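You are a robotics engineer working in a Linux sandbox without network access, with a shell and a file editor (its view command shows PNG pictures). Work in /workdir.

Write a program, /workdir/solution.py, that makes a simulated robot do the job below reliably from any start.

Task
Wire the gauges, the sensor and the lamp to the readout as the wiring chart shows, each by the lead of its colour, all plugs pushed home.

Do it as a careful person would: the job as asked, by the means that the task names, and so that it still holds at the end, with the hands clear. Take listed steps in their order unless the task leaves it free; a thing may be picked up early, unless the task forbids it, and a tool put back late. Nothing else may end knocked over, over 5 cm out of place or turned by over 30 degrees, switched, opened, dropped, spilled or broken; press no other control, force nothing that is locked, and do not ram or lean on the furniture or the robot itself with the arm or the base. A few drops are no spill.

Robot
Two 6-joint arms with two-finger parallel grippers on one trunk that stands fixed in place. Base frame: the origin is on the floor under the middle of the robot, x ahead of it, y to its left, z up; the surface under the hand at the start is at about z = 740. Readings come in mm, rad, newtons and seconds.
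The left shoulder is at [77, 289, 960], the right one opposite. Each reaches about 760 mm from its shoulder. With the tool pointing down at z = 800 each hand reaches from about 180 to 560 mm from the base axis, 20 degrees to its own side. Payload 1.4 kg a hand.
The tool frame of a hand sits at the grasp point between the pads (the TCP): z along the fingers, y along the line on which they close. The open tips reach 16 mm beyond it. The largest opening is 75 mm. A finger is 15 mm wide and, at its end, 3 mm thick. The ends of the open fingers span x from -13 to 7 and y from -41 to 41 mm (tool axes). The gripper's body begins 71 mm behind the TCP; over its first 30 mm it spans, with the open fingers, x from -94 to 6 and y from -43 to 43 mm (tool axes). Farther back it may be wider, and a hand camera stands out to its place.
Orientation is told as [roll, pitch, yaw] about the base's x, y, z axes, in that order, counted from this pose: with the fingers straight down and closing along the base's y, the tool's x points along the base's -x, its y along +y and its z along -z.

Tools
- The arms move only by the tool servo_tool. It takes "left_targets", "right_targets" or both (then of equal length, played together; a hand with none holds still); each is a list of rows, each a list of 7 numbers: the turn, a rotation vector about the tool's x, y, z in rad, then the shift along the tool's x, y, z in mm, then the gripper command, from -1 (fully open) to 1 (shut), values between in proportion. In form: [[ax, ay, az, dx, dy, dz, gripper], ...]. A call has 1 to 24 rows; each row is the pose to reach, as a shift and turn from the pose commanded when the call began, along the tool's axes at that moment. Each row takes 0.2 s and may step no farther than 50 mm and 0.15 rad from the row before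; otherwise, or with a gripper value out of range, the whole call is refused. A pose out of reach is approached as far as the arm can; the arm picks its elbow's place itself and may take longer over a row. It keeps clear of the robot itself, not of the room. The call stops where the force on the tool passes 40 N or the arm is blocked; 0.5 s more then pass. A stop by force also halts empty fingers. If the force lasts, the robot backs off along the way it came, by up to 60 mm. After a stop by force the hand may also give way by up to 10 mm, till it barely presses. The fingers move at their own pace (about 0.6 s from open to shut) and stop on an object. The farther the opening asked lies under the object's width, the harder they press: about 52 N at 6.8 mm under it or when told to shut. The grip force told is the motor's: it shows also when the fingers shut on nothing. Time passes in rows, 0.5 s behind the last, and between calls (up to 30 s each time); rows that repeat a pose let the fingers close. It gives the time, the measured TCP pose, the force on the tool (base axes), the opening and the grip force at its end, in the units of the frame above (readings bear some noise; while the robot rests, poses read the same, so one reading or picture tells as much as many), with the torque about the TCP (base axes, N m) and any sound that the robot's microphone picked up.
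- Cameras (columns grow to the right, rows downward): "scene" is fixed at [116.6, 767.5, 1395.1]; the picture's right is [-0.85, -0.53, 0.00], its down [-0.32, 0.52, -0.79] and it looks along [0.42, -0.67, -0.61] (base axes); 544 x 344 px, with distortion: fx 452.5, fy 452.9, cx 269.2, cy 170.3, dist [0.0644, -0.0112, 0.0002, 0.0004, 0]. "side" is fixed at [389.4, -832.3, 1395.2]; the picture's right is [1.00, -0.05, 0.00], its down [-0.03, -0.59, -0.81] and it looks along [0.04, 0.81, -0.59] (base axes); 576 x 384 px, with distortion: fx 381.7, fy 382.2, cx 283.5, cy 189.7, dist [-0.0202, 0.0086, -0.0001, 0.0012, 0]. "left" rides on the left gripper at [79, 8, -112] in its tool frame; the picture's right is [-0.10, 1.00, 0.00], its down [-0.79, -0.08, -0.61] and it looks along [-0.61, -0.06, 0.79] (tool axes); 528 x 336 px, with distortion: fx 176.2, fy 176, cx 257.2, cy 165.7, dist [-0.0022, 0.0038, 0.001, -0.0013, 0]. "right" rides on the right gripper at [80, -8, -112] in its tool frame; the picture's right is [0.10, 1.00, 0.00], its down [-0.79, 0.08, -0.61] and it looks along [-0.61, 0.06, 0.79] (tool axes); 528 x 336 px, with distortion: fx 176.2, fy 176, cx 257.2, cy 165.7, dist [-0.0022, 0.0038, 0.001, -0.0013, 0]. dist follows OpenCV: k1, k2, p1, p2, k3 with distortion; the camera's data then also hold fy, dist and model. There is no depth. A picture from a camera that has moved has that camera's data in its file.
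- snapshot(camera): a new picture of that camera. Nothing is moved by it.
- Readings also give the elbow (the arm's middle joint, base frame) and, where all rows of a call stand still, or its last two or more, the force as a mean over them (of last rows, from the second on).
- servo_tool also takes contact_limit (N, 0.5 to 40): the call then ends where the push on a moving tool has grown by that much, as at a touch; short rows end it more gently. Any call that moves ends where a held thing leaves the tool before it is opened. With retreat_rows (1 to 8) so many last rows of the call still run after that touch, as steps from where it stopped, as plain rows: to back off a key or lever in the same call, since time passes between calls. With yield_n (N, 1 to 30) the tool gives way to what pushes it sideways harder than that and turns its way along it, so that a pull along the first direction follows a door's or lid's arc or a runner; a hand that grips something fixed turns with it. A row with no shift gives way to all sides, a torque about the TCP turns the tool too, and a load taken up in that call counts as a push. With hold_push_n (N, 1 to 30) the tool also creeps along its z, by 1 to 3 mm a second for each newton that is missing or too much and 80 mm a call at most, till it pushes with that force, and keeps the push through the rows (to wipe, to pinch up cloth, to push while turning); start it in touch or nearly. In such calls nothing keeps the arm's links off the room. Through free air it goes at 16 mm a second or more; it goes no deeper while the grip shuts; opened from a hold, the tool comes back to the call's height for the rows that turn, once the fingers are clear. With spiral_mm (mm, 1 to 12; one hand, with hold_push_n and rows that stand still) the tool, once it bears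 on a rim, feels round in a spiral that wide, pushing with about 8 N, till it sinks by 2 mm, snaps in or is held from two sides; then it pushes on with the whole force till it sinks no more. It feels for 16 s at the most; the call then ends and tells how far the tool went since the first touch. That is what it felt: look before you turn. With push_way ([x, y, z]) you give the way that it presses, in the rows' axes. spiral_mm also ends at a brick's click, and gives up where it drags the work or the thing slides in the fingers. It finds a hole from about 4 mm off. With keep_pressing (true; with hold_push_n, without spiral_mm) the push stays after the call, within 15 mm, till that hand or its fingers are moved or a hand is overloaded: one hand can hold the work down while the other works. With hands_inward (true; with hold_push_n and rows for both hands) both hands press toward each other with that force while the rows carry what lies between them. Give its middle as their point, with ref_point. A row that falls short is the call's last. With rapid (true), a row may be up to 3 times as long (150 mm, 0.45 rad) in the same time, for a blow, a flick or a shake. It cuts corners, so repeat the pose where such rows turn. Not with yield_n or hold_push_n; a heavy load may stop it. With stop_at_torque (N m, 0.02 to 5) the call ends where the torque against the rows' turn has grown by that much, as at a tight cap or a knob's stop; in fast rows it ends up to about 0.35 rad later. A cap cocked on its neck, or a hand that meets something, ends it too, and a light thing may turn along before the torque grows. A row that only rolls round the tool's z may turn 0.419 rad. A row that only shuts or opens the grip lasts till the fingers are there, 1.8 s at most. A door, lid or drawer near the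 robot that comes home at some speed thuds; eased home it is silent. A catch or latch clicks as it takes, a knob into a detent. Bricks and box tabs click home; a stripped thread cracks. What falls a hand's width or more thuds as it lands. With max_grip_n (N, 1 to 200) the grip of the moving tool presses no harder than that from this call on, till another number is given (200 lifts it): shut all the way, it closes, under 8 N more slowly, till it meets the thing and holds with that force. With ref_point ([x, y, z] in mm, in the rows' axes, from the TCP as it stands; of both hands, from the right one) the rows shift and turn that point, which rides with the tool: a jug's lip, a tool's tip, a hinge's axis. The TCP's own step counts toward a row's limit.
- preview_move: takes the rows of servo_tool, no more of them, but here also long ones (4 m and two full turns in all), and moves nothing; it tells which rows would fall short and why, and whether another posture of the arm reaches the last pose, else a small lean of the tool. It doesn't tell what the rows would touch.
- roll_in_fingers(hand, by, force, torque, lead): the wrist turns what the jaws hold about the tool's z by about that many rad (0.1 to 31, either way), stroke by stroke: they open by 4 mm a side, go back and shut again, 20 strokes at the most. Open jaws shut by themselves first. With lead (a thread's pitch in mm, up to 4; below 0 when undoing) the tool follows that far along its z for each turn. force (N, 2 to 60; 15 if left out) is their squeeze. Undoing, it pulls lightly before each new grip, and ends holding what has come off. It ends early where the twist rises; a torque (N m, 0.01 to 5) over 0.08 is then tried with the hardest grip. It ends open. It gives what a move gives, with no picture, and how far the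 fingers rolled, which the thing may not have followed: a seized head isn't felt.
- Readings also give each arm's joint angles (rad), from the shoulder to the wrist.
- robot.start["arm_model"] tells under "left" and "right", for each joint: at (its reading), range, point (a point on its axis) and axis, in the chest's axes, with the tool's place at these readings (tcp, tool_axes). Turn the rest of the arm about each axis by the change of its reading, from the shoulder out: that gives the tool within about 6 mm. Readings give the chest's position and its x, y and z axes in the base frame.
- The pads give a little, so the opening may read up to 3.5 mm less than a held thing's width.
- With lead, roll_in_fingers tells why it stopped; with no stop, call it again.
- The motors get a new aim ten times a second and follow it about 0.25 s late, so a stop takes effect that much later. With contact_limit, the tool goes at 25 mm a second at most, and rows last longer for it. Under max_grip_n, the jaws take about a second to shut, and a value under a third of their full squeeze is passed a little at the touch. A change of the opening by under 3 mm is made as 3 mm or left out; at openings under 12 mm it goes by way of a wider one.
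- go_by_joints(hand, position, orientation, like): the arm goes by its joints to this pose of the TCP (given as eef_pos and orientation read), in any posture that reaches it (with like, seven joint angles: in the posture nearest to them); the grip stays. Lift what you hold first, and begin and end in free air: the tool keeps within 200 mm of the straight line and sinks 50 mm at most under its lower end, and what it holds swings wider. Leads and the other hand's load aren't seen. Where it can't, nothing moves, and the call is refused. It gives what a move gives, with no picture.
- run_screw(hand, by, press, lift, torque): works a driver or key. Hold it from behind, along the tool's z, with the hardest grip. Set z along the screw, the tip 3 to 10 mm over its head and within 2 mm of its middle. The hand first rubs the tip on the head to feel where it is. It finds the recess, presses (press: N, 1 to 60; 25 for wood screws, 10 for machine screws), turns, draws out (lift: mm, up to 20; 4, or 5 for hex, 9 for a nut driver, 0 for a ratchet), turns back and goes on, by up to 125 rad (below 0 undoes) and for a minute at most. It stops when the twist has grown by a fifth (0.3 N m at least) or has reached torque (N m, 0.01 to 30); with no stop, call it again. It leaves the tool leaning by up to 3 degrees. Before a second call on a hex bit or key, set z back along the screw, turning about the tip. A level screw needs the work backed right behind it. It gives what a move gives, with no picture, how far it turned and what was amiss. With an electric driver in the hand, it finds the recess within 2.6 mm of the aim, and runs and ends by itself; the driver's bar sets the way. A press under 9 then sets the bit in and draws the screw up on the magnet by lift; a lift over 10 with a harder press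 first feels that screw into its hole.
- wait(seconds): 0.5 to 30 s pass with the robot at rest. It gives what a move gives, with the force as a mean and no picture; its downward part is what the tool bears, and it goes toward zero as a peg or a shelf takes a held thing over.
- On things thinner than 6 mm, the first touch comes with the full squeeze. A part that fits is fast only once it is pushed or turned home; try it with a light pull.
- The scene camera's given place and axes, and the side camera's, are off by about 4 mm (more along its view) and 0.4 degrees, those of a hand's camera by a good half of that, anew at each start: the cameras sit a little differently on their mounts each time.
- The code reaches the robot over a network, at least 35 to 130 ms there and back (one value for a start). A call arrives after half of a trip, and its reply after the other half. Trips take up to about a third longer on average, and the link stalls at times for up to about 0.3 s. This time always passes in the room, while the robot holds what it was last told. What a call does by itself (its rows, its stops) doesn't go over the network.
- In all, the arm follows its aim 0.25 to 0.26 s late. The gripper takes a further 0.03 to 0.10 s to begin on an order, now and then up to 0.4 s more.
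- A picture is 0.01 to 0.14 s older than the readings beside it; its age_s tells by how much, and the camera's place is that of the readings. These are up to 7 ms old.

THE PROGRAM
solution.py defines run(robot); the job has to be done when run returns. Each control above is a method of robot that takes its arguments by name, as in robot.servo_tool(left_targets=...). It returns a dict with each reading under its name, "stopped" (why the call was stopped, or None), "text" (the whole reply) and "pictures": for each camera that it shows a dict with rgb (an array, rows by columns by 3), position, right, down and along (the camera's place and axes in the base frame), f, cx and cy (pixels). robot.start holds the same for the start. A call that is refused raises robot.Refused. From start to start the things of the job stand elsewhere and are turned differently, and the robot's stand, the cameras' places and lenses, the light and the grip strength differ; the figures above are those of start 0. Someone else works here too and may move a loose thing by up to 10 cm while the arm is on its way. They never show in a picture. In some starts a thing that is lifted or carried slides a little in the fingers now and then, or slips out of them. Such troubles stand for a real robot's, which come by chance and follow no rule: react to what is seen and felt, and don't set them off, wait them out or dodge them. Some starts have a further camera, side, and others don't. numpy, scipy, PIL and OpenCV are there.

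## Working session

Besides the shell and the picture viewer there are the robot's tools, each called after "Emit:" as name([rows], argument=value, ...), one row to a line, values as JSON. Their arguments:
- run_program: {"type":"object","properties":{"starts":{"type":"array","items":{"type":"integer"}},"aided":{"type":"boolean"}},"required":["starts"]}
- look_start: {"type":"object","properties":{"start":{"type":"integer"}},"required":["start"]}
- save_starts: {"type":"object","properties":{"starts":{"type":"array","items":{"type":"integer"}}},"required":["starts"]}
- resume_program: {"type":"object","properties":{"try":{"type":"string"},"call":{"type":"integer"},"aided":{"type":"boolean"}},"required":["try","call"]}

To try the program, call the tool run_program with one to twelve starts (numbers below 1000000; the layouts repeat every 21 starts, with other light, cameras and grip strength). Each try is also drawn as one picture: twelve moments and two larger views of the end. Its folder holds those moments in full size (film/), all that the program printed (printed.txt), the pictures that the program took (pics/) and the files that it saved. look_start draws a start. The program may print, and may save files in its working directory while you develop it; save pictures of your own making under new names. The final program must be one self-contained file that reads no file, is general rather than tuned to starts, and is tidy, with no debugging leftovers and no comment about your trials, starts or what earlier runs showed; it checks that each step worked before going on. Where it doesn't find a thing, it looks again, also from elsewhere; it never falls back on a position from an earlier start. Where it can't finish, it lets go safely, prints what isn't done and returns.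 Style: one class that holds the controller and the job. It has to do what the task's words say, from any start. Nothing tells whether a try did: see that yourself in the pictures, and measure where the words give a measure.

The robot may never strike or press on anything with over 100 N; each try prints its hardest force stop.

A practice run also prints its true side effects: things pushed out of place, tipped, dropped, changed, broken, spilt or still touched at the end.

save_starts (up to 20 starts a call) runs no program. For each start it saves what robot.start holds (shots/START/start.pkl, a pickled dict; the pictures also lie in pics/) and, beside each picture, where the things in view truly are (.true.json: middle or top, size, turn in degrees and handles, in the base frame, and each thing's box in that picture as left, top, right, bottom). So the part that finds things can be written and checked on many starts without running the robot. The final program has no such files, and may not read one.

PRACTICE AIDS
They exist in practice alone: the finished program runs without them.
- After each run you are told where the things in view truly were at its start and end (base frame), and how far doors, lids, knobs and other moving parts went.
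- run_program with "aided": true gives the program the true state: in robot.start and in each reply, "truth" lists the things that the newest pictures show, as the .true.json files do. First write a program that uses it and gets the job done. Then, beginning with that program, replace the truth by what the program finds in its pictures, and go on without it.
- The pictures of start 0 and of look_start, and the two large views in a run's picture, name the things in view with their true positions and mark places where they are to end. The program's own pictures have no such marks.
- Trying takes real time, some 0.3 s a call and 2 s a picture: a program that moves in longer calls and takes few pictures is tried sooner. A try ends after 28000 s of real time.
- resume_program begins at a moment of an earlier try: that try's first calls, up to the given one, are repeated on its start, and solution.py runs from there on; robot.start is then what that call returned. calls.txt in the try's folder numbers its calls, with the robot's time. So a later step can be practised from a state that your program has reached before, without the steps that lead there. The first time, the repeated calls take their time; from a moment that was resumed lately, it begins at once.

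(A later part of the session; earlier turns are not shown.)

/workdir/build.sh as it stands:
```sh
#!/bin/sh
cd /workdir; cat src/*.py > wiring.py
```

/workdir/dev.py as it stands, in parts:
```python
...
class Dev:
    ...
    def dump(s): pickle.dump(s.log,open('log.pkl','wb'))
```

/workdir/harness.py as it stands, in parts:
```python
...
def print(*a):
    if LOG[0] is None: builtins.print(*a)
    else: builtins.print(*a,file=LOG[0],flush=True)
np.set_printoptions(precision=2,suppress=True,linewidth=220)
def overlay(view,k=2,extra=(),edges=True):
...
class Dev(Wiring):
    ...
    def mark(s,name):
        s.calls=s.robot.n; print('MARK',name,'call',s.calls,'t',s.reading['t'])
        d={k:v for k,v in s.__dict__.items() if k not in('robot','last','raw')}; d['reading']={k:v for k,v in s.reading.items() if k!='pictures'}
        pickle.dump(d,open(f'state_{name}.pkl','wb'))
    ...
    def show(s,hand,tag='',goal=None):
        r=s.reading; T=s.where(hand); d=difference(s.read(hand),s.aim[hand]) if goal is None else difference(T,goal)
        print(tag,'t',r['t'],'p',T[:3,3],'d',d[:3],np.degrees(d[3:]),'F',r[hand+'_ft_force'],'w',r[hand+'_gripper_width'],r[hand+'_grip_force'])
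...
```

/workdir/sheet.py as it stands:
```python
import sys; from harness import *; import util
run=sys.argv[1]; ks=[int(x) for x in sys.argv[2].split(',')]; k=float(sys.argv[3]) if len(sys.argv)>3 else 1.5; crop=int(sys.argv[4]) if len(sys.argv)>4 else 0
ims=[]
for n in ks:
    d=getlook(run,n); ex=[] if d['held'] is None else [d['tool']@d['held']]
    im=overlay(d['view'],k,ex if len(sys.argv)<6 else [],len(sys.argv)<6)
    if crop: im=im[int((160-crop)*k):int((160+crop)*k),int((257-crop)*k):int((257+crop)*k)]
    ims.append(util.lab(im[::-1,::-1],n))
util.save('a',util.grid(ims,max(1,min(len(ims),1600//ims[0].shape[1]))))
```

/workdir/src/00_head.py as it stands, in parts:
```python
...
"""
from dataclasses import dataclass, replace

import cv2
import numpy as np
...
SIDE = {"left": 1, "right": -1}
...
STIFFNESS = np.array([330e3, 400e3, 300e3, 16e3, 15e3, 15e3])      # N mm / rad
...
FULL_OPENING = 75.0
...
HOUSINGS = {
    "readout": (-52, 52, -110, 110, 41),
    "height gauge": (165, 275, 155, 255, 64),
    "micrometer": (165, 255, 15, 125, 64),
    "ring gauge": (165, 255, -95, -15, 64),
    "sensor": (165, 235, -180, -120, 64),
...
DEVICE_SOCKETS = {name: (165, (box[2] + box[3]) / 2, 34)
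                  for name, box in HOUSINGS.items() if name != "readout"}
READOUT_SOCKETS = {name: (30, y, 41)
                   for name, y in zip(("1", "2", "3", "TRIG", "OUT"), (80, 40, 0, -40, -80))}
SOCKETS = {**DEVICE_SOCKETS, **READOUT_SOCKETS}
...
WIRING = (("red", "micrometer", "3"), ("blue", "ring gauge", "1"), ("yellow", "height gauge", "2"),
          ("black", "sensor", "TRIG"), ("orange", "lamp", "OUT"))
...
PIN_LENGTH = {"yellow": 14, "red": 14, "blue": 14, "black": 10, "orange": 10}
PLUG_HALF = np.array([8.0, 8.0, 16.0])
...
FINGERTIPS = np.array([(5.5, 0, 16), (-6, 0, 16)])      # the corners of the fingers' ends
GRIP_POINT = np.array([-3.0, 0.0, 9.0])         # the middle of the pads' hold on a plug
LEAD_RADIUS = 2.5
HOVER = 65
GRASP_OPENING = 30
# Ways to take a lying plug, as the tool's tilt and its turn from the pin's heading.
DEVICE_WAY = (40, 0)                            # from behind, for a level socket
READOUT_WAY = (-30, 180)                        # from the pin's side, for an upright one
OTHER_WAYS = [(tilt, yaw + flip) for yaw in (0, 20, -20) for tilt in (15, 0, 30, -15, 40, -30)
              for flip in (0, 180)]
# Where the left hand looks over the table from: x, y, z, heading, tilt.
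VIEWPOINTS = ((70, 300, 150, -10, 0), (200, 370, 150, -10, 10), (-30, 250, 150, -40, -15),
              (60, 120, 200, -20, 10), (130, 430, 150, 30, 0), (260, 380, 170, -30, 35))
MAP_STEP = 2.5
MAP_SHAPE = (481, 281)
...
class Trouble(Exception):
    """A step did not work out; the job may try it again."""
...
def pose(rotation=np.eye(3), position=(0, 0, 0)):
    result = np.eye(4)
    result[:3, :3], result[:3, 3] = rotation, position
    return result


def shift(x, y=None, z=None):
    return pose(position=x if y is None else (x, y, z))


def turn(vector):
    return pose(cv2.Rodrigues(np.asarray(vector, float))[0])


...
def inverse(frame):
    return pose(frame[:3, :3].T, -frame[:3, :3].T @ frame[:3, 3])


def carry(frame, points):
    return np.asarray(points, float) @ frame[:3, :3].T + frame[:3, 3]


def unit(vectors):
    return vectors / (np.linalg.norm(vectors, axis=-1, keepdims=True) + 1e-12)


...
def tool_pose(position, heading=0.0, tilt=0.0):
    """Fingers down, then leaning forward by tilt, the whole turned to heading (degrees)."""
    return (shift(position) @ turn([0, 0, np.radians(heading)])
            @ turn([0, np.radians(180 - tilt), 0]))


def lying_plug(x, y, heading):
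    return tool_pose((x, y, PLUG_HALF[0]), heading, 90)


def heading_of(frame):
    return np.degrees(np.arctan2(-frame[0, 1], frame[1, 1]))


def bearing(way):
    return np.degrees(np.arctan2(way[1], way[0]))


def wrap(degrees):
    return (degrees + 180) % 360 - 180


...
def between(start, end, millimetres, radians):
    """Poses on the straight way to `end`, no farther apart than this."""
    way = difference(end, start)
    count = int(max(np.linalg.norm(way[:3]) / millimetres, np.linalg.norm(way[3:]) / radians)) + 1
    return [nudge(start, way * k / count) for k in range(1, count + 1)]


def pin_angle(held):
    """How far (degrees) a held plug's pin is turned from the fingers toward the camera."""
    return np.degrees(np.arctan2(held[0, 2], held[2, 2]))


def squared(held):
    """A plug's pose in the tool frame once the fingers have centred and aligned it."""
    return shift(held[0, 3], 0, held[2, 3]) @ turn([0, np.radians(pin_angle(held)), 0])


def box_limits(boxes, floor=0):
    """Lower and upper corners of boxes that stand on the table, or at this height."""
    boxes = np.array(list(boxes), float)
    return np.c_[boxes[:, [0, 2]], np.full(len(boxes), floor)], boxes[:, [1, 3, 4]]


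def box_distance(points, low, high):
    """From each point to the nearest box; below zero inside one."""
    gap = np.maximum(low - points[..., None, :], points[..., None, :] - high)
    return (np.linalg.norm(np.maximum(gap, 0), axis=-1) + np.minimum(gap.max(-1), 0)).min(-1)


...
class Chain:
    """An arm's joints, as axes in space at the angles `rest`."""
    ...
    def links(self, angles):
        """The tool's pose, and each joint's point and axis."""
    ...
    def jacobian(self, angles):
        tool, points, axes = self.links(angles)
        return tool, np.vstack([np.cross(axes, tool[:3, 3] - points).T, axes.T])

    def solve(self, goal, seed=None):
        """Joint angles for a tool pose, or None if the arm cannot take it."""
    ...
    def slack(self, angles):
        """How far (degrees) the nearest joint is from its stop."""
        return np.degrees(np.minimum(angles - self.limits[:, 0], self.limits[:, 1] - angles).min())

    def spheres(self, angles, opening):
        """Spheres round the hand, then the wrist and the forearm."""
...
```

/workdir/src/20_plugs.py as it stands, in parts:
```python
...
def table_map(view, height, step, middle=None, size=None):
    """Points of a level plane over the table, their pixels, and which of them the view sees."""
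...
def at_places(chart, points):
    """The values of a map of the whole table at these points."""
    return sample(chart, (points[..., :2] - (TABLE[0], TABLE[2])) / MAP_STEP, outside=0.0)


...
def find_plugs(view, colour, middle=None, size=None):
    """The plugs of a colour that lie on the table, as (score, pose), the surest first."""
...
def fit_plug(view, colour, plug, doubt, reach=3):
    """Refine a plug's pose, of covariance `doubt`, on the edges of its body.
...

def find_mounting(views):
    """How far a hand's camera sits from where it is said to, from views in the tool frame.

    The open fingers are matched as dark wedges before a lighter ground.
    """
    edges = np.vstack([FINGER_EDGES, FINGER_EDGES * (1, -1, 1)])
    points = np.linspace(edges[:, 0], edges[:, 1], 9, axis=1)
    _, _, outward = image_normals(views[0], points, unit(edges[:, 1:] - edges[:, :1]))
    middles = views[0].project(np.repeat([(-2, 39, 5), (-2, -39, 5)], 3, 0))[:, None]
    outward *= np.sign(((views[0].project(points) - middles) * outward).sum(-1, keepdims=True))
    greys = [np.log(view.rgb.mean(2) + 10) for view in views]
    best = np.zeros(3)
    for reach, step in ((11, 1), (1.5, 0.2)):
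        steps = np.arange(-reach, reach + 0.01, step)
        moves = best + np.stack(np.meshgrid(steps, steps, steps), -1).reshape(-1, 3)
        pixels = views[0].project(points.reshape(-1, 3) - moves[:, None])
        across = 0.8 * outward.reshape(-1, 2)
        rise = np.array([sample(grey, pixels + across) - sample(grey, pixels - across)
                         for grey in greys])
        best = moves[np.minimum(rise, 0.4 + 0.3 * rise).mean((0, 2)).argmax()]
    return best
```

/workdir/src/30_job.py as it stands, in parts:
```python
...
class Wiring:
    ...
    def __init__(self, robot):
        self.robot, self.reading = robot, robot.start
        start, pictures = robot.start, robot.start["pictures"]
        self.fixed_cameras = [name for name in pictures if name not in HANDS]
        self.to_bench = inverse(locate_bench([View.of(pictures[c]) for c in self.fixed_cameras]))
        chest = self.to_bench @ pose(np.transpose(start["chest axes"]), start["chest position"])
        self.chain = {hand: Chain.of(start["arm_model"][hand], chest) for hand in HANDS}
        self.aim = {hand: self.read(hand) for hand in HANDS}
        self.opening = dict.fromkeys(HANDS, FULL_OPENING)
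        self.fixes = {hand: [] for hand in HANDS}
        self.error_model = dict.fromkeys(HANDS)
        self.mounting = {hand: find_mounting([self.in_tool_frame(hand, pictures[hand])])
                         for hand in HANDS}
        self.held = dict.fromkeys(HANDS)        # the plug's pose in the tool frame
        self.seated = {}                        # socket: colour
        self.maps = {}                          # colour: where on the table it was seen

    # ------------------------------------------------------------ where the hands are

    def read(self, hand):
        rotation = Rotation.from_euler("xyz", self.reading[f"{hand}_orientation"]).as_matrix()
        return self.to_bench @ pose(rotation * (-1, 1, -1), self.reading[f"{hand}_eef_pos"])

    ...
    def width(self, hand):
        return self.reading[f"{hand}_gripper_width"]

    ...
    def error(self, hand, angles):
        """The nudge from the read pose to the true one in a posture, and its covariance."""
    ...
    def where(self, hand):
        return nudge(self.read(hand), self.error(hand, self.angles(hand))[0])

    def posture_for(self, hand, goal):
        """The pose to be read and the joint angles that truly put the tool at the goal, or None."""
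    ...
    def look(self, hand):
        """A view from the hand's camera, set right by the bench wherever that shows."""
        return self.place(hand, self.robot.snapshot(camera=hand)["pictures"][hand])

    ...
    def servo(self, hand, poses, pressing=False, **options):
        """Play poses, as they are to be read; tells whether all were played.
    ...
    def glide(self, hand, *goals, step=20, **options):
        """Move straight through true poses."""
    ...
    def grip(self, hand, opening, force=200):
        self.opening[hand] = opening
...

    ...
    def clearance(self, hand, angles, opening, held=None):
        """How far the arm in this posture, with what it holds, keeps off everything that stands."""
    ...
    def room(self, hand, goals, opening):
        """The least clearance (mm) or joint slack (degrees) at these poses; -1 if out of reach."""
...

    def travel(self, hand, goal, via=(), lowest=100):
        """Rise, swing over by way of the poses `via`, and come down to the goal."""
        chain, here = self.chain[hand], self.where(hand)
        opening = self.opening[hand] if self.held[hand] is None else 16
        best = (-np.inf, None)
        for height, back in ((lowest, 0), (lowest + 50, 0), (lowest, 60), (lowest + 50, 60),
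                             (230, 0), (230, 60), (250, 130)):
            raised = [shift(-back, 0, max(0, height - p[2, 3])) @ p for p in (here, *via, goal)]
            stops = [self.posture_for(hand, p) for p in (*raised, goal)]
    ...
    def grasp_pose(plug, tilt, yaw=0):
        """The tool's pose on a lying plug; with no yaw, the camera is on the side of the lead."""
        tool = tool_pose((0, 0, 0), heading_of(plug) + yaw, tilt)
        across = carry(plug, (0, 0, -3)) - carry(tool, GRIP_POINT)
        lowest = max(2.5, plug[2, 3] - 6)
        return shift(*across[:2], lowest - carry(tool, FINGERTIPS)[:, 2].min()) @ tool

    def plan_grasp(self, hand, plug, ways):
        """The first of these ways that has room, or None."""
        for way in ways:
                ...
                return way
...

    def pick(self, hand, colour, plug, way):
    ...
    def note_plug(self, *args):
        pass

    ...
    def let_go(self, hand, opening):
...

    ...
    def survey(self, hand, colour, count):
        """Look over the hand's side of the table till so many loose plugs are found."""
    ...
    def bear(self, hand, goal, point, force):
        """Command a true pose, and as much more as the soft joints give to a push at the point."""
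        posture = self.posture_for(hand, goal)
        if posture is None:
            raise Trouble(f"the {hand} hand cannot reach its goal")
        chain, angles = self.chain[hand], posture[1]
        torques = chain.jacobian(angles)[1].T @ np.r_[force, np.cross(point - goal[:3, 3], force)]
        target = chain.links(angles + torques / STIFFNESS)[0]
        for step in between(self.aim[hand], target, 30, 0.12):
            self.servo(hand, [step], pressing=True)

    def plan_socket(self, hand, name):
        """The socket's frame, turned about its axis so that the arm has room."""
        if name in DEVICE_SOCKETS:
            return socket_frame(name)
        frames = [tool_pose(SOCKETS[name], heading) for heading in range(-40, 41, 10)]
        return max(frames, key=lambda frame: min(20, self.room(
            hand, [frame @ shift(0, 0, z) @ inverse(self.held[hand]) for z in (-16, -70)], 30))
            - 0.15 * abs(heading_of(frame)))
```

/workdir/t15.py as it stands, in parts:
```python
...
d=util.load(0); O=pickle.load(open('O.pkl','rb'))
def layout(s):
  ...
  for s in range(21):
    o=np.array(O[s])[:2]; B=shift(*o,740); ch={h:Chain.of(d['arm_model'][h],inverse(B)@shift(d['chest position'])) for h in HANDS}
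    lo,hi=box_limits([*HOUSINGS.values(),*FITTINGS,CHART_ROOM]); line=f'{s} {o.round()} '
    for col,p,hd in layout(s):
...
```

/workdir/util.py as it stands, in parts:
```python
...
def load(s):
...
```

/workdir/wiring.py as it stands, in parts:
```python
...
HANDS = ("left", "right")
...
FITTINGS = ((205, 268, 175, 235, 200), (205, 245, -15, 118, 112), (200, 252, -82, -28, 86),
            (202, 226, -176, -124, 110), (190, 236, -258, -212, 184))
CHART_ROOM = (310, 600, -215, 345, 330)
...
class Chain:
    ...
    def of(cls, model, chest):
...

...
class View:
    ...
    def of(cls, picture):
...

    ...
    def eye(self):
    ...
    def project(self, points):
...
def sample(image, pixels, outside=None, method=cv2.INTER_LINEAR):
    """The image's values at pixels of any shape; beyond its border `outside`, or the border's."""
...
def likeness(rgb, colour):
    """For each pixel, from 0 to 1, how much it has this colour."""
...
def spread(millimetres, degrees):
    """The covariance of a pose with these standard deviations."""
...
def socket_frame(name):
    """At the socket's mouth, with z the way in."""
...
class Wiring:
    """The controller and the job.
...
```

```bash
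cd /workdir && python - <<'E'
s=open('src/30_job.py').read()
s=s.replace("for step in between(self.aim[hand], target, 30, 0.12):\n            self.servo(hand, [step], pressing=True)","for step in between(self.aim[hand], target, 30, 0.12):\n            self.servo(hand, [step], pressing=True)")
i=s.index('    def plan_socket(')
s=s[:i]+'''    def plan_socket(self, hand, name):
        """The socket's frame, turned about its axis so that the arm has room."""
        if name in DEVICE_SOCKETS:
            return socket_frame(name)
        frames = [tool_pose(SOCKETS[name], heading) for heading in range(-60, 61, 10)]
        return max(frames, key=lambda frame: min(12, self.room(
            hand, [frame @ shift(0, 0, z) @ inverse(self.held[hand]) for z in (-20, -75)], 26))
            - 0.05 * abs(heading_of(frame)))

    def stand_up(self, hand, colour):
        """Turn the held plug in a light grip, against the readout's end, till its pin points down."""
        wall = tool_pose((-25, SIDE[hand] * HOUSINGS["readout"][3], 0), -SIDE[hand] * 90)
        held, start = self.held[hand], pin_angle(self.held[hand])
        length = PLUG_HALF[2] + (held[:3, 3] - PIVOT) @ held[:3, 2]
        reach = length + PIN_LENGTH[colour]

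        def at(share, gap=0, tip=16):
            """The tool's pose when this share of the turn is made."""
            lean = np.radians(60 * (1 - share))
            tilt = np.radians(start + 60 + share * (READOUT_TILT - start - 60))
            out = max(reach * np.sin(lean), length * np.sin(lean) + 6 * np.cos(lean))
            return (wall @ shift(out + gap, 0, -tip - reach * np.cos(lean))
                    @ turn([0, -tilt, 0]) @ shift(-PIVOT))

        self.travel(hand, at(0, 14))
        self.look(hand)
        self.glide(hand, at(0, 2))
        self.grip(hand, 0, LIGHT_GRIP)
        self.look(hand)
        for shares in np.linspace(0, 1, 9)[1:].reshape(4, 2):
            self.glide(hand, *(at(share) for share in shares), step=5, pressing=True)
            self.show(hand,'pivot',at(shares[-1])); self.look(hand)
        self.bear(hand, at(1, 0, 5), at(1)[:3, 3], -3 * wall[:3, 0])
        self.show(hand,'flat',at(1,0,5)); self.look(hand)
        self.grip(hand, 0)
        tool = self.where(hand)
        height = carry(tool, PIVOT)[2] - length + PLUG_HALF[2]
        self.held[hand] = squared(inverse(tool) @ wall @ shift(PLUG_HALF[0], 0, -height))
        self.note_plug('held', self.held[hand], 0)
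        self.glide(hand, at(1, 8, 12), at(1, 8, 60))
        self.look(hand)

    def insert(self, hand, colour, name):
        socket = self.plan_socket(hand, name)
        tip = self.held[hand] @ shift(0, 0, PLUG_HALF[2] + PIN_LENGTH[colour])

        def goal(spot, depth):
            return socket @ shift(*spot, depth) @ inverse(tip)

        def place():
            return (inverse(socket) @ self.where(hand) @ tip)[:3, 3]

        def press(spot, force):
            self.bear(hand, goal(spot, max(place()[2], -1) + 1.2), socket[:3, 3], force * socket[:3, 2])
            print('  press', force, place(), self.reading[hand + '_ft_force'], 'snap' in self.reading['text'])

        ends = (self.where(hand), goal((0, 0), -30))
        self.travel(hand, ends[1], [shift(min(0, LANE - end[0, 3]), 0, 0) @ end for end in ends])
        self.look(hand)
        self.glide(hand, goal((0, 0), -14))
        self.look(hand)
        spots, depths = list(SEARCH), []
        for spot in spots:
            for depth in (-8, -4):
                self.glide(hand, goal(spot, depth))
            for force in (0, 2, 4, 4, 6):
                press(spot, force)
            depths.append(place()[2])
            if depths[-1] > min(min(depths), FACE_DEPTH) + 3:
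                break
            if depths[-1] < max(depths) - 3:
                spots.insert(len(depths), spots[np.argmax(depths)])
                depths[np.argmax(depths)] = depths[-1]
            self.bear(hand, goal(spot, -6), socket[:3, 3], np.zeros(3))
        else:
            self.glide(hand, goal((0, 0), -25))
            raise Trouble(f"the {colour} pin did not find its socket")
        spot = place()[:2]
        for force in range(9, 40, 3):
            press(spot, force)
            if "snap" in self.reading["text"]:
                break
        self.bear(hand, goal(spot, place()[2] - 3), socket[:3, 3], np.zeros(3))
        print('  unloaded', place(), self.reading[hand + '_ft_force'])
        self.let_go(hand, 27)
        self.seated[name] = colour
        self.look(hand)
        self.glide(hand, shift(0, 0, 20) @ self.where(hand) @ shift(0, 0, -30))
        self.look(hand)
'''
s=s.replace("lowest = max(2.5, plug[2, 3] - 6)","lowest = max(1.5, plug[2, 3] - 7)")
open('src/30_job.py','w').write(s)
h=open('src/00_head.py').read()
h=h.replace("HOVER = 65\n","""HOVER = 65
PIVOT = np.array([1.0, 0.0, 12.0])              # about which a plug turns in a light grip
LIGHT_GRIP = 5
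READOUT_TILT = 30
LANE = 70                                       # plugs are carried this side of the instruments
FACE_DEPTH = 3                                  # how deep a pin seems to be that bears on a housing
SEARCH = ((0, 0), (-3.5, 0), (3.5, 0), (0, 3.5), (0, -3.5), (-7, 0), (7, 0),
          (-3.5, 3.5), (3.5, -3.5), (-3.5, -3.5), (3.5, 3.5))
""")
open('src/00_head.py','w').write(h)
t=open('harness.py').read()
t=t.replace("np.set_printoptions","wiring.print=print\nnp.set_printoptions",1)
open('harness.py','w').write(t)
E
sh build.sh
cat > solution.py <<'E'
import sys; sys.path.insert(0,'/workdir')
from harness import *
def run(robot):
    j=Dev(robot); h='left'; c=j.colour='red'
    j.look(h)
    P=j.survey(h,c,2); plug=min(P,key=lambda p:p[0,3])
    j.pick(h,c,plug,j.plan_grasp(h,plug,[DEVICE_WAY]))
    j.insert(h,c,'micrometer'); j.mark('one')
    P=j.survey(h,c,1); print([j.plan_grasp(h,P[0],[w]) for w in ((40,0),(30,0),(20,0),(10,0),(0,0),(-10,0),(0,180))])
    j.pick(h,c,P[0],j.plan_grasp(h,P[0],[(40,0),(30,0),(20,0),(10,0)])); j.mark('picked')
    j.stand_up(h,c); j.mark('up')
    j.insert(h,c,'3'); j.mark('two')
E
```

```text
(no output)
```

Emit:
run_program(starts=[0], aided=true)

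```text
start 0: the program crashed; ended at 50 s after 42 calls; force stops 0; side effects: none; picture: runs/018_start0/film.png
truly, at the start (base frame, mm): yellow lead middle [444.0, 311.0, 743.0]; yellow plug middle [428.0, 198.0, 748.0], turned 58.0 degrees; yellow plug middle [358.0, 237.0, 748.0], turned 76.0 degrees; red lead middle [514.0, 450.0, 743.0]; red plug middle [587.0, 363.0, 748.0], turned 105.0 degrees; red plug middle [512.0, 336.0, 748.0], turned 125.0 degrees; blue lead middle [457.0, -418.0, 744.0]; blue plug middle [495.0, -312.0, 748.0], turned 138.0 degrees; blue plug middle [417.0, -312.0, 748.0], turned -90.0 degrees; black lead middle [597.0, -425.0, 743.0]; black plug middle [624.0, -317.0, 748.0], turned 95.0 degrees; black plug middle [545.0, -327.0, 748.0], turned 89.0 degrees; orange lead middle [420.0, -273.0, 743.0]; orange plug middle [489.0, -186.0, 748.0], turned 74.0 degrees; orange plug middle [413.0, -162.0, 748.0], turned 79.0 degrees
truly, at the end (base frame, mm): yellow lead middle [444.0, 311.0, 743.0]; yellow plug middle [429.0, 200.0, 748.0], turned 139.0 degrees; yellow plug middle [353.0, 238.0, 748.0], turned 92.0 degrees; red lead middle [402.0, 178.0, 766.0]; red plug middle [497.0, 282.0, 748.0], turned 106.0 degrees; red plug middle [502.0, 100.0, 775.0], turned -31.0 degrees; blue lead middle [457.0, -418.0, 744.0]; blue plug middle [495.0, -312.0, 748.0], turned 138.0 degrees; blue plug middle [417.0, -312.0, 748.0], turned -90.0 degrees; black lead middle [597.0, -425.0, 743.0]; black plug middle [624.0, -317.0, 748.0], turned 95.0 degrees; black plug middle [545.0, -327.0, 748.0], turned 89.0 degrees; orange lead middle [420.0, -273.0, 743.0]; orange plug middle [489.0, -186.0, 748.0], turned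 74.0 degrees; orange plug middle [413.0, -162.0, 748.0], turned 79.0 degrees; wiring chart middle [804.0, 135.0, 903.0], turned -89.0 degrees
Traceback (most recent call last):
  File "solution.py", line 10, in run
    j.pick(h,c,P[0],j.plan_grasp(h,P[0],[(40,0),(30,0),(20,0),(10,0)])); j.mark('picked')
    ~~~~~~^^^^^^^^^^^^^^^^^^^^^^^^^^^^^^^^^^^^^^^^^^^^^^^^^^^^^^^^^^^^^
  File "/workdir/wiring.py", line 964, in pick
    self.travel(hand, shift(0, 0, HOVER) @ self.grasp_pose(plug, *way))
                                           ~~~~~~~~~~~~~~~^^^^^^^^^^^^
TypeError: Value after * must be an iterable, not NoneType
```

```bash
cd /workdir && tail -n +14 runs/018*/log.txt | cut -c1-170 | sed 's/  */ /g'
```

```text
 look 7 left call 13 backing 43 corr [-0.64 0.19 0.11] [-0.15 -0.28 0.12] true-est [-1. -0.7 2.1] tilt 90 est 89
 look 8 left call 17 backing 221 corr [-2.91 -0.55 0.96] [-0.13 0.16 -0.13] true-est [ 0. -4.2 0.8] tilt 89 est 90
 look 9 left call 19 backing 186 corr [ 0.08 0.28 -0.6 ] [ 0.03 0.06 -0.06] true-est [-0.6 -5. 0.4] tilt 89 est 90
 press 0 [-1.02 0.53 -0.29] [-1.0, 0.2, 0.7] False
 press 2 [-2.96 -0.46 3.18] [-1.4, 0.5, 0.2] False
 press 4 [-1. 0.43 4.6 ] [-2.5, 2.9, -0.3] False
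 press 4 [-0.87 1.34 5.49] [-2.4, 1.8, -2.0] False
 press 6 [-1.03 1.62 7.84] [-4.8, 1.6, -3.0] False
 press 9 [-1.84 2.02 9.42] [-5.3, 0.7, -1.8] False
 press 12 [-2.53 2.08 10.85] [-8.1, 0.5, -5.1] False
 press 15 [-3.72 1.91 14.73] [-8.1, -0.7, -4.2] False
 press 18 [-3.25 2.46 16.89] [-15.0, -0.5, -5.0] False
 press 21 [-3.85 2.71 18.35] [-18.2, 1.1, -3.7] False
 press 24 [-5.05 2.88 23.13] [-17.5, -0.9, -1.9] True
 unloaded [-0.28 0.85 16.45] [1.5, -1.1, -2.4]
 look 10 left call 38 backing 168 corr [ 0.14 1.28 -0.45] [-0.06 0.02 0.13] 
 look 11 left call 40 backing 210 corr [ 0.13 0.54 -0.66] [ 0.05 -0.13 0.13] 
MARK one call 40 t 46.1
 look 12 left call 42 backing 247 corr [ 0.42 -0.36 -0.01] [ 0.03 0.04 -0.16] 
 found 1.00 [144.92 251.48 8. ] heading 27.0 pitch 0.0 roll 0.0 share 0.00
[None, None, None, None, None, None, None]
```

```bash
cd /workdir && python sheet.py 018 10,11,12 1.4 0 x
```

```text
(no output)
```

View /workdir/v/a.png

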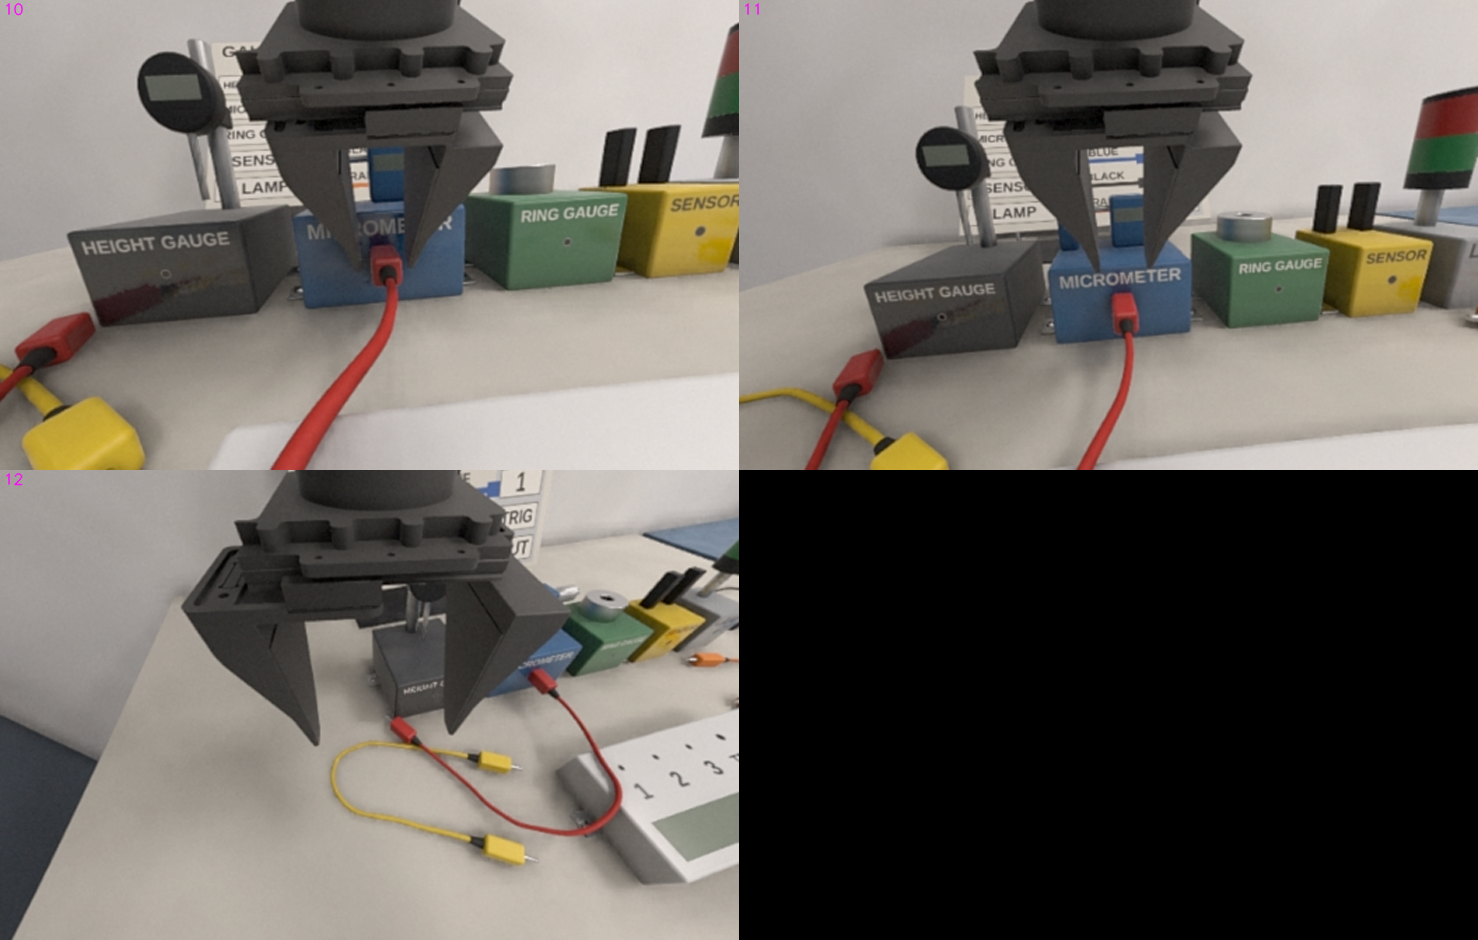

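```bash
cd /workdir && cat > t19.py <<'E'
from t15 import *
lo,hi=box_limits([*HOUSINGS.values(),*FITTINGS,CHART_ROOM])
for s in range(21):
    o=np.array(O[s])[:2]; B=shift(*o,740); ch={h:Chain.of(d['arm_model'][h],inverse(B)@shift(d['chest position'])) for h in HANDS}
    line=f'{s} {o.round()} '; res={}
    for col,p,hd in layout(s):
        h='left' if col in('yellow','red') else 'right'; plug=lying_plug(*(p-o),hd)
        def ok(T,extra=0):
            az=unit(np.r_[T[:2,3]-ch[h].points[0][:2],0])
            for up in(0,55):
                q=ch[h].solve(shift(0,0,up)@shift(az*extra)@T)
                if q is None or ch[h].slack(q)<4: return False
                sp=ch[h].spheres(q,30)
                if (box_distance(sp[:,:3],lo,hi)-sp[:,3]).min()<3: return False
            return True
        G=Wiring.grasp_pose
        k='D' if ok(G(plug,40,0)) else 'a' if any(ok(G(plug,t,y)) for t in(0,15,30,40,-15) for y in(0,180)) else None
        if k is None:
            k='X(%.0f)'%np.linalg.norm(p-(77,289*SIDE[h]))
            for extra in (30,15,0):
                f=[(b,t,y) for b in(50,80,110) for y in (0,25,-25,50,-50,180,155,205,130,230) for t in (20,45) if ok(G(plug@shift(0,0,-b),t,y),extra)]
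                if f: k=f'c{extra}{min(f,key=lambda e:abs(wrap(2*e[2])))}'.replace(' ',''); break
        res.setdefault(col,[]).append(k)
    print(line,' '.join(f'{c[:3]}:'+'/'.join(v) for c,v in res.items() if v!=['D','D']))
E
python t19.py
```

```text
0 [349.  34.]  yel:a/a bla:c30(80,45,205)/a ora:c30(80,45,0)/D
1 [ 349. -116.]  blu:a/a bla:X(679)/c0(110,45,230) ora:a/a
2 [ 349. -118.]  red:a/a blu:a/a bla:c30(50,45,-50)/D ora:a/a
3 [405. -70.]  yel:a/D red:c30(110,45,155)/a blu:c30(50,20,180)/a bla:c0(50,45,230)/c30(80,45,205)
4 [352. -70.]  bla:a/a ora:X(415)/a
5 [400. -72.]  blu:c30(50,20,180)/a bla:c30(50,45,205)/a
6 [407. -18.]  red:c15(80,45,130)/c30(50,45,155) bla:c30(50,45,230)/a ora:a/a
7 [351. -26.]  yel:D/a blu:a/a bla:c30(110,45,205)/a ora:D/a
8 [354. -16.]  yel:a/a red:c30(80,45,50)/a bla:c30(50,45,-50)/D
9 [299.  25.]  yel:a/a red:c30(50,20,0)/a bla:c30(50,45,-25)/c30(50,45,0) ora:a/a
10 [350. -75.]  blu:a/a bla:c30(50,45,230)/c30(50,45,205) ora:D/a
11 [301.  -9.]  yel:D/a red:c30(50,45,25)/D blu:D/a bla:a/a
12 [356.  82.]  yel:a/a red:a/a bla:c30(50,45,205)/a
13 [400. -74.]  blu:a/a bla:c30(80,45,205)/D ora:a/a
14 [348.  37.]  red:c30(110,45,155)/a ora:c30(50,45,0)/D
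15 [399. -23.]  red:c15(50,45,50)/c30(110,45,155) blu:a/a bla:X(647)/c30(50,45,230)
16 [407. -33.]  red:a/a bla:c30(50,45,205)/a ora:a/a
17 [351.  82.]  yel:D/a red:c0(110,45,130)/a blu:D/a bla:X(686)/c30(50,45,-50)
18 [371.  62.]  red:c30(80,45,155)/a bla:c30(50,45,-25)
19 [ 304. -124.]  bla:c30(80,45,205)/c30(110,45,180) ora:a/a
20 [351.  33.]  red:c30(110,45,130)/a bla:X(650)/c30(50,45,230)
```

```bash
cd /workdir && python - <<'E'
import pickle
O=pickle.load(open('O.pkl','rb')); print(type(O),O[0]); 
try: O[0]=[352,30,740]
except Exception as e: O[0][:2]=[352,30]
pickle.dump(O,open('O.pkl','wb'))
s=open('src/30_job.py').read()
head=s[:s.index('    def travel(')]
head=head.replace('''        self.maps = {}                          # colour: where on the table it was seen
''','''        self.maps = {}                          # colour: where on the table it was seen
        self.tether = None                      # where the lead in work leaves its seated plug
''')
open('src/30_job.py','w').write(head+'''    def travel(self, hand, goal, via=()):
        """Rise, swing over by way of those poses `via` that are in reach, and come down to the goal."""
        chain, here, held = self.chain[hand], self.where(hand), self.held[hand]
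        opening = self.opening[hand] if held is None else 16
        best = (-np.inf, None, None)
        for height, back in ((100, 0), (100, 40), (150, 0), (150, 60), (70, 30), (230, 0), (230, 60),
                             (250, 130)):
            raised = [shift(*back * unit(chain.points[0, :2] - p[:2, 3]), max(0, height - p[2, 3])) @ p
                      for p in (here, *via, goal)]
            stops = [self.posture_for(hand, p) for p in (*raised, goal)]
            if any(stops[k] is None for k in (0, -2, -1)):
                continue
            over = [stops[0][1]]
            for _, angles in filter(None, stops[1:-1]):
                over += list(np.linspace(over[-1], angles,
                                         2 + int(np.abs(angles - over[-1]).max() / 0.1)))[1:]
            ends = [chain.solve(p, stop[1])
                    for stop, end in ((stops[0], self.read(hand)), (stops[-2], stops[-1][0]))
                    for p in between(stop[0], end, 20, 1)[:-1]]
            if any(angles is None for angles in ends):
                continue
            way = [chain.links(angles)[0] for angles in over]
            room = min([self.clearance(hand, angles, opening, held) - 15 for angles in over]
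                       + [self.clearance(hand, angles, opening) for angles in ends])
            if held is not None and self.tether is not None:
                spans = [np.linalg.norm(p[:3, 3] - self.tether) for p in (self.read(hand), *way)]
                room = min(room, max(LEAD_SPAN, spans[0] + 15) - max(spans))
            if room > best[0]:
                best = (room, way, stops)
            if room > 0:
                break
        room, way, stops = best
        if room < -12:
            raise Trouble(f"the {hand} hand finds no free way")
        poses = [self.aim[hand]]
        for waypoint in (stops[0][0], *way[1:-1], stops[-2][0], stops[-1][0]):
            poses += between(poses[-1], waypoint, 35, 0.14)
        if not self.servo(hand, poses[1:]):
            raise Trouble(f"the {hand} hand was stopped on its way")

    def bring(self, hand, goal):
        """Carry a lead to the goal, round the instruments so that it hooks on none of them."""
        here, side = self.where(hand), SIDE[hand]
        x, y = here[:2, 3]
        via = []
        if x > DEVICE_SOCKETS["lamp"][0]:
            y = side * max(side * y, OUTSIDE)
            via.append(shift(0, y - here[1, 3], 0) @ here)
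        if x > LANE:
            via.append(pose(goal[:3, :3], (LANE, y, 0)))
        if goal[0, 3] > LANE and abs(goal[1, 3]) < OUTSIDE - 50:
            via.append(pose(goal[:3, :3], (LANE, goal[1, 3], 0)))
        self.travel(hand, goal, via)

    def bear(self, hand, goal, point, force):
        """Command a true pose, and as much more as the soft joints give to a push at the point."""
        posture = self.posture_for(hand, goal)
        if posture is None:
            raise Trouble(f"the {hand} hand cannot reach its goal")
        chain, angles = self.chain[hand], posture[1]
        torques = chain.jacobian(angles)[1].T @ np.r_[force, np.cross(point - goal[:3, 3], force)]
        target = chain.links(angles + torques / STIFFNESS)[0]
        for step in between(self.aim[hand], target, 30, 0.12):
            self.servo(hand, [step], pressing=True)

    # ------------------------------------------------------------ finding the leads

    def chart_table(self, view):
        """Enter what the view shows of the table into the maps of the leads."""
        grid, pixels, seen = table_map(view, LEAD_RADIUS, MAP_STEP)
        seen &= np.linalg.norm(grid - view.eye, axis=-1) < 3.2 * view.eye[2]
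        for colour in PIN_LENGTH:
            marks = sample(likeness(view.rgb, colour).astype(np.float32), pixels)
            self.maps[colour] = np.where(seen, marks, self.maps[colour])

    def gaps(self, colour, unknown):
        """A map of the distance to the other leads; `unknown` tells whether unseen parts count."""
        others = np.max([marks for other, marks in self.maps.items() if other != colour], 0)
        free = np.uint8(np.nan_to_num(others, nan=unknown) < 0.35)
        return MAP_STEP * cv2.distanceTransform(free, cv2.DIST_L2, 3)

    def survey(self, hand, colour):
        """Look over the hand's side of the table; after each look, give the plugs found so far."""
        plugs = []
        self.maps = {name: np.full(MAP_SHAPE, np.nan, np.float32) for name in PIN_LENGTH}
        for x, y, z, heading, tilt in VIEWPOINTS:
            goal = tool_pose((x, SIDE[hand] * y, z), SIDE[hand] * heading, tilt)
            if self.room(hand, [goal], FULL_OPENING) < 5:
                continue
            self.opening[hand] = GRASP_OPENING
            self.travel(hand, goal)
            self.grip(hand, FULL_OPENING)
            view = self.look(hand)
            self.chart_table(view)
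            for score, plug in find_plugs(view, colour):
                if all(np.linalg.norm(plug[:2, 3] - other[:2, 3]) > 20 for other in plugs):
                    plugs.append(plug)
                    self.note_plug('found %.2f' % score, plug, 0)
            yield plugs

    # ------------------------------------------------------------ taking a plug

    @staticmethod
    def grasp_pose(plug, tilt, yaw):
        """The tool's pose on a lying plug; with no yaw, the camera is on the side of the lead."""
        tool = tool_pose((0, 0, 0), heading_of(plug) + yaw, tilt)
        across = carry(plug, (0, 0, -3)) - carry(tool, GRIP_POINT)
        return shift(*across[:2], plug[2, 3] - 6 - carry(tool, FINGERTIPS)[:, 2].min()) @ tool

    def plan_grasp(self, hand, plug, ways, margin=3):
        """The first of these ways that has room, or None."""
        for way in ways:
            tool = self.grasp_pose(plug, *way)
            outward = shift(*3 * margin * unit(tool[:2, 3] - self.chain[hand].points[0, :2]), HOVER)
            if (self.room(hand, [tool, shift(0, 0, HOVER) @ tool], GRASP_OPENING) > margin
                    and self.posture_for(hand, outward @ tool)):
                return way
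        return None

    def pick(self, hand, colour, plug, way):
        self.opening[hand] = GRASP_OPENING
        self.travel(hand, shift(0, 0, HOVER) @ self.grasp_pose(plug, *way))
        view = self.look(hand)
        found = find_plugs(view, colour, plug[:2, 3], 26)
        if not found or found[0][1][:3, 2] @ plug[:3, 2] < 0.8:
            raise Trouble(f"the {colour} plug is not where it was")
        unsure = self.error(hand, self.angles(hand))[1][2, 2]
        plug, doubt = found[0][1], spread((np.sqrt(0.5 + unsure), 3, 3), (5, 2, 2))
        for height in (30, 17, 0, None):
            plug, doubt, share = fit_plug(view, colour, plug, doubt + spread((0.4, 0.8, 0.8), 1))
            self.note_plug('table', plug, share)
            if height is None:
                break
            tool = self.grasp_pose(plug, *way)
            if self.room(hand, [tool], GRASP_OPENING) < -1:
                raise Trouble(f"there is no room round the {colour} plug")
            self.glide(hand, shift(0, 0, height) @ tool, step=10)
            view = self.look(hand)
        held = inverse(self.where(hand)) @ plug
        self.grip(hand, 0)
        if not 12.5 < self.width(hand) < 17.5:
            self.grip(hand, GRASP_OPENING)
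            raise Trouble(f"the fingers missed the {colour} plug")
        self.held[hand] = squared(held)
        self.note_plug('held', held, share)
        self.look(hand)
        self.glide(hand, shift(0, 0, 45) @ tool)

    def pinch(self, hand, colour, plug, spot, way):
        """Take a lead by its cable, at a spot that is given like a lying plug."""
        self.opening[hand] = GRASP_OPENING + 0.3 * abs(wrap(2 * way[1]) / 2)
        self.travel(hand, shift(0, 0, HOVER) @ self.grasp_pose(spot, *way))
        for height in (25, 10):
            view = self.look(hand)
            tint = likeness(view.rgb, colour).astype(np.float32)
            score, spot = find_cable(lambda points: sample(tint, view.project(points)), spot, 16)
            self.note_plug('cable %.2f' % score, spot, 0)
            if score < 0.3:
                raise Trouble(f"the {colour} lead is not where it was")
            tool = self.grasp_pose(spot, *way)
            self.glide(hand, shift(0, 0, height) @ tool, step=10)
        for height in range(4, -17, -3):
            self.glide(hand, shift(0, 0, height) @ tool, pressing=True)
            self.show(hand, 'down', shift(0, 0, height) @ tool)
            if self.where(hand)[2, 3] - tool[2, 3] > height + 3:
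                break
        self.grip(hand, 0)
        self.show(hand, 'pinched')
        if not 1.5 < self.width(hand) < 7:
            self.grip(hand, GRASP_OPENING)
            self.glide(hand, shift(0, 0, 20) @ tool)
            raise Trouble(f"the fingers missed the {colour} lead")
        ahead = lying_plug(*tool[:2, 3], heading_of(tool) - 180 * (abs(way[1]) > 90))
        self.held[hand] = squared(inverse(tool) @ ahead
                                  @ shift(0, 0, np.linalg.norm(plug[:2, 3] - spot[:2, 3])))
        self.glide(hand, shift(0, 0, 20) @ tool)

    def note_plug(self, *args):
        pass

    def plan_rest(self, hand, colour):
        """A free place to lay the held plug, where it can be taken from behind."""
        gaps, held = self.gaps(colour, 1), self.held[hand]
        now, shoulder = self.where(hand) @ held, self.chain[hand].points[0]
        flip = 180 * (pin_angle(held) > 0)
        options = []
        for x in range(-60, 141, 20):
            for y in SIDE[hand] * np.arange(140, 441, 20):
                span = 0 if self.tether is None else np.linalg.norm((x, y) - self.tether[:2])
                for roll in range(-90, 91, 15):
                    if abs(wrap(roll + flip)) > 105:
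                        continue
                    plug = lying_plug(x, y, bearing((x, y) - shoulder[:2]) + roll)
                    free = at_places(gaps, carry(plug, [(0, 0, z) for z in (-40, -20, 0, 20)]))
                    turned = abs(wrap(heading_of(plug) + flip - heading_of(now)))
                    cost = (4 * max(0, 32 - free[1:].min()) + max(0, 15 - free[0]) + 0.5 * turned
                            + 0.12 * np.linalg.norm(plug[:2, 3] - now[:2, 3])
                            + 0.5 * max(0, abs(roll) - 55) + 0.5 * max(0, SIDE[hand] * roll - 30)
                            + 3 * max(0, span - LEAD_SPAN + 50))
                    options.append((cost, plug))
        for _, plug in sorted(options, key=lambda option: option[0])[:400]:
            rest = plug @ turn([0, 0, np.radians(flip)])
            tools = (self.grasp_pose(plug, *DEVICE_WAY), rest @ inverse(held))
            if self.room(hand, [*tools, *(shift(0, 0, 90) @ tool for tool in tools)], 80) > 8:
                return rest
        raise Trouble(f"there is no place to lay the {colour} plug")

    def put_down(self, hand, colour):
        rest = self.plan_rest(hand, colour)
        self.note_plug('rest', rest, 0)
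        tool = rest @ inverse(self.held[hand])
        self.bring(hand, shift(0, 0, 30) @ tool)
        self.look(hand)
        self.glide(hand, shift(0, 0, 1) @ tool, step=10)
        self.let_go(hand, GRASP_OPENING)
        self.glide(hand, shift(0, 0, 40) @ tool)

    def let_go(self, hand, opening):
        self.grip(hand, opening)
        self.held[hand] = None

    def options(self, hand, colour, plugs, ways):
        """What can be done with these plugs, the best first, as (ready, action, arguments)."""
        gaps = self.gaps(colour, 0)
        room = {id(plug): at_places(gaps, carry(plug, [(0, 0, -12), (0, 0, 8)])).min() for plug in plugs}
        plugs = sorted(plugs, key=lambda plug: -room[id(plug)])
        for plug in plugs:
            way = self.plan_grasp(hand, plug, ways)
            if way and room[id(plug)] > 14:
                yield True, self.pick, (plug, way)
        for plug in plugs:
            way = self.plan_grasp(hand, plug, OTHER_WAYS)
            if way:
                yield False, self.pick, (plug, way)
        marks = np.nan_to_num(self.maps[colour])
        for margin in (10, 3, 0):
            for plug in plugs:
                spots = [spot for spot in trace_cable(marks, plug) if at_places(gaps, spot[:3, 3]) > 18]
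                for spot in spots:
                    way = self.plan_grasp(hand, spot, CABLE_WAYS, margin)
                    if way:
                        yield False, self.pinch, (plug, spot, way)
                        break

    def fetch(self, hand, colour, ways, skip):
        """Take a loose plug in one of these ways, or else lay it better; tells which was done.

        So many of the best options are skipped, since they have just failed.
        """
        for plugs in self.survey(hand, colour):
            best = next(self.options(hand, colour, plugs, ways), (False,))
            if best[0] or len(plugs) >= (2 if self.tether is None else 1):
                break
        options = list(islice(self.options(hand, colour, plugs, ways), skip + 1))
        if not options:
            raise Trouble(f"no {colour} plug is found within reach")
        ready, action, arguments = options[skip % len(options)]
        print('  option', ready, action.__name__, arguments[-1])
        action(hand, colour, *arguments)
        if not ready:
            self.put_down(hand, colour)
        return ready

    # ------------------------------------------------------------ plugging in

'''+s[s.index('    def plan_socket('):].replace('''        ends = (self.where(hand), goal((0, 0), -30))
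        self.travel(hand, ends[1], [shift(min(0, LANE - end[0, 3]), 0, 0) @ end for end in ends])
''','''        self.bring(hand, goal((0, 0), -30))
''')+'''
    # ------------------------------------------------------------ the job

    def connect(self, hand, colour, name):
        """Put a loose plug of this colour into the socket; tells whether that worked."""
        failures = 0
        for _ in range(ATTEMPTS):
            try:
                ways = [DEVICE_WAY] if name in DEVICE_SOCKETS else READOUT_WAYS
                if not self.fetch(hand, colour, ways, failures):
                    failures = 0
                    continue
                self.mark(f'{name}_held')
                if name in READOUT_SOCKETS:
                    self.stand_up(hand, colour)
                    self.mark(f'{name}_up')
                self.insert(hand, colour, name)
                self.mark(f'{name}_done')
                return True
            except Trouble as trouble:
                print(f"Trying again: {trouble}.")
                failures += 1
                if self.held[hand] is not None:
                    self.put_down(hand, colour)
        return False

    def park(self, hand):
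        self.opening[hand] = GRASP_OPENING
        self.travel(hand, tool_pose((-60, SIDE[hand] * 420, 200), SIDE[hand] * 10))

    def wire(self):
        for hand in HANDS:
            self.look(hand)
            self.park(hand)
        for colour, device, channel in WIRING:
            hand = "left" if DEVICE_SOCKETS[device][1] > 0 else "right"
            self.colour = colour
            if device not in self.seated:
                self.tether = None
                if not self.connect(hand, colour, device):
                    continue
            self.tether = np.subtract(DEVICE_SOCKETS[device], (44, 0, 0))
            if channel not in self.seated:
                self.connect(hand, colour, channel)
                self.park(hand)
''')
h=open('src/00_head.py').read()
h=h.replace("from dataclasses import dataclass, replace\n","from dataclasses import dataclass, replace\nfrom itertools import islice\n")
i=h.index('READOUT_WAY = '); j=h.index('# Where the left hand')
h=h[:i]+'''READOUT_WAYS = [(tilt, 0) for tilt in (40, 30, 20, 10)]
OTHER_WAYS = [(tilt, yaw) for yaw in (0, 180) for tilt in (15, 30, 0, 40, -15)]
CABLE_WAYS = [(tilt, wrap_) for wrap_ in (0, 180, 25, -25, 155, -155, 50, -50, 130, -130)
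              for tilt in (20, 45)]
'''.replace('wrap_','yaw')+h[j:]
h=h.replace("FACE_DEPTH =","OUTSIDE = 360                                   # and this far out past the ends of their row\nLEAD_SPAN = 280\nATTEMPTS = 10\nFACE_DEPTH =")
open('src/00_head.py','w').write(h)
p=open('src/20_plugs.py').read()
p=p.replace('''def find_mounting(''','''def find_cable(marks_at, spot, reach):
    """The stretch of cable nearest to a spot, and how well it shows; both given like lying plugs."""
    line = np.array([(PLUG_HALF[0] - LEAD_RADIUS, 0, z) for z in range(-10, 11, 2)])
    moves = [(y, angle) for y in np.arange(-reach, reach + 0.1) for angle in range(-30, 31, 10)]
    spots = [lying_plug(*carry(spot, (0, y, 0))[:2], heading_of(spot) + angle) for y, angle in moves]
    scores = marks_at(np.array([carry(other, line) for other in spots])).mean(1)
    best = np.argmax(scores - 0.1 * np.square(np.divide(moves, (reach, 30))).sum(1))
    return scores[best], spots[best]


def trace_cable(marks, plug):
    """Spots on the cable that leaves a lying plug, from a map of its colour."""
    spots, spot = [], plug @ shift(0, 0, -30)
    for _ in range(12):
        score, spot = find_cable(lambda points: at_places(marks, points), spot @ shift(0, 0, -18), 8)
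        if score > 0.3:
            spots.append(spot)
    return spots


def find_mounting(''')
open('src/20_plugs.py','w').write(p)
E
sh build.sh
cat > solution.py <<'E'
import sys; sys.path.insert(0,'/workdir')
from harness import *
def run(robot):
    j=Dev(robot,('018','one')); j.tether=np.array([121.,70,34]); j.colour='red'
    wiring.ATTEMPTS=4
    j.connect('left','red','3')
E
```

```text
<class 'list'> [349.  34. 740.]
```

Emit:
resume_program(try="018_start0", call=40, aided=true)

```text
start 0: the program ran to its end; ended at 145 s after 76 calls; force stops 0; side effects: none; picture: runs/019_start0/film.png
truly, at the start (base frame, mm): yellow lead middle [444.0, 311.0, 743.0]; yellow plug middle [428.0, 198.0, 748.0], turned 58.0 degrees; yellow plug middle [358.0, 237.0, 748.0], turned 76.0 degrees; red lead middle [514.0, 450.0, 743.0]; red plug middle [587.0, 363.0, 748.0], turned 105.0 degrees; red plug middle [512.0, 336.0, 748.0], turned 125.0 degrees; blue lead middle [457.0, -418.0, 744.0]; blue plug middle [495.0, -312.0, 748.0], turned 138.0 degrees; blue plug middle [417.0, -312.0, 748.0], turned -90.0 degrees; black lead middle [597.0, -425.0, 743.0]; black plug middle [624.0, -317.0, 748.0], turned 95.0 degrees; black plug middle [545.0, -327.0, 748.0], turned 89.0 degrees; orange lead middle [420.0, -273.0, 743.0]; orange plug middle [489.0, -186.0, 748.0], turned 74.0 degrees; orange plug middle [413.0, -162.0, 748.0], turned 79.0 degrees
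truly, at the end (base frame, mm): yellow lead middle [443.0, 312.0, 743.0]; yellow plug middle [429.0, 200.0, 748.0], turned 141.0 degrees; yellow plug middle [345.0, 244.0, 748.0], turned 72.0 degrees; red lead middle [358.0, 125.0, 775.0]; red plug middle [394.0, 231.0, 749.0], turned 40.0 degrees; red plug middle [502.0, 100.0, 774.0], turned -43.0 degrees; blue lead middle [457.0, -418.0, 744.0]; blue plug middle [495.0, -312.0, 748.0], turned 138.0 degrees; blue plug middle [417.0, -312.0, 748.0], turned -90.0 degrees; black lead middle [597.0, -425.0, 743.0]; black plug middle [624.0, -317.0, 748.0], turned 95.0 degrees; black plug middle [545.0, -327.0, 748.0], turned 89.0 degrees; orange lead middle [420.0, -273.0, 743.0]; orange plug middle [489.0, -186.0, 748.0], turned 74.0 degrees; orange plug middle [413.0, -162.0, 748.0], turned 79.0 degrees; wiring chart middle [804.0, 135.0, 903.0], turned -89.0 degrees
```

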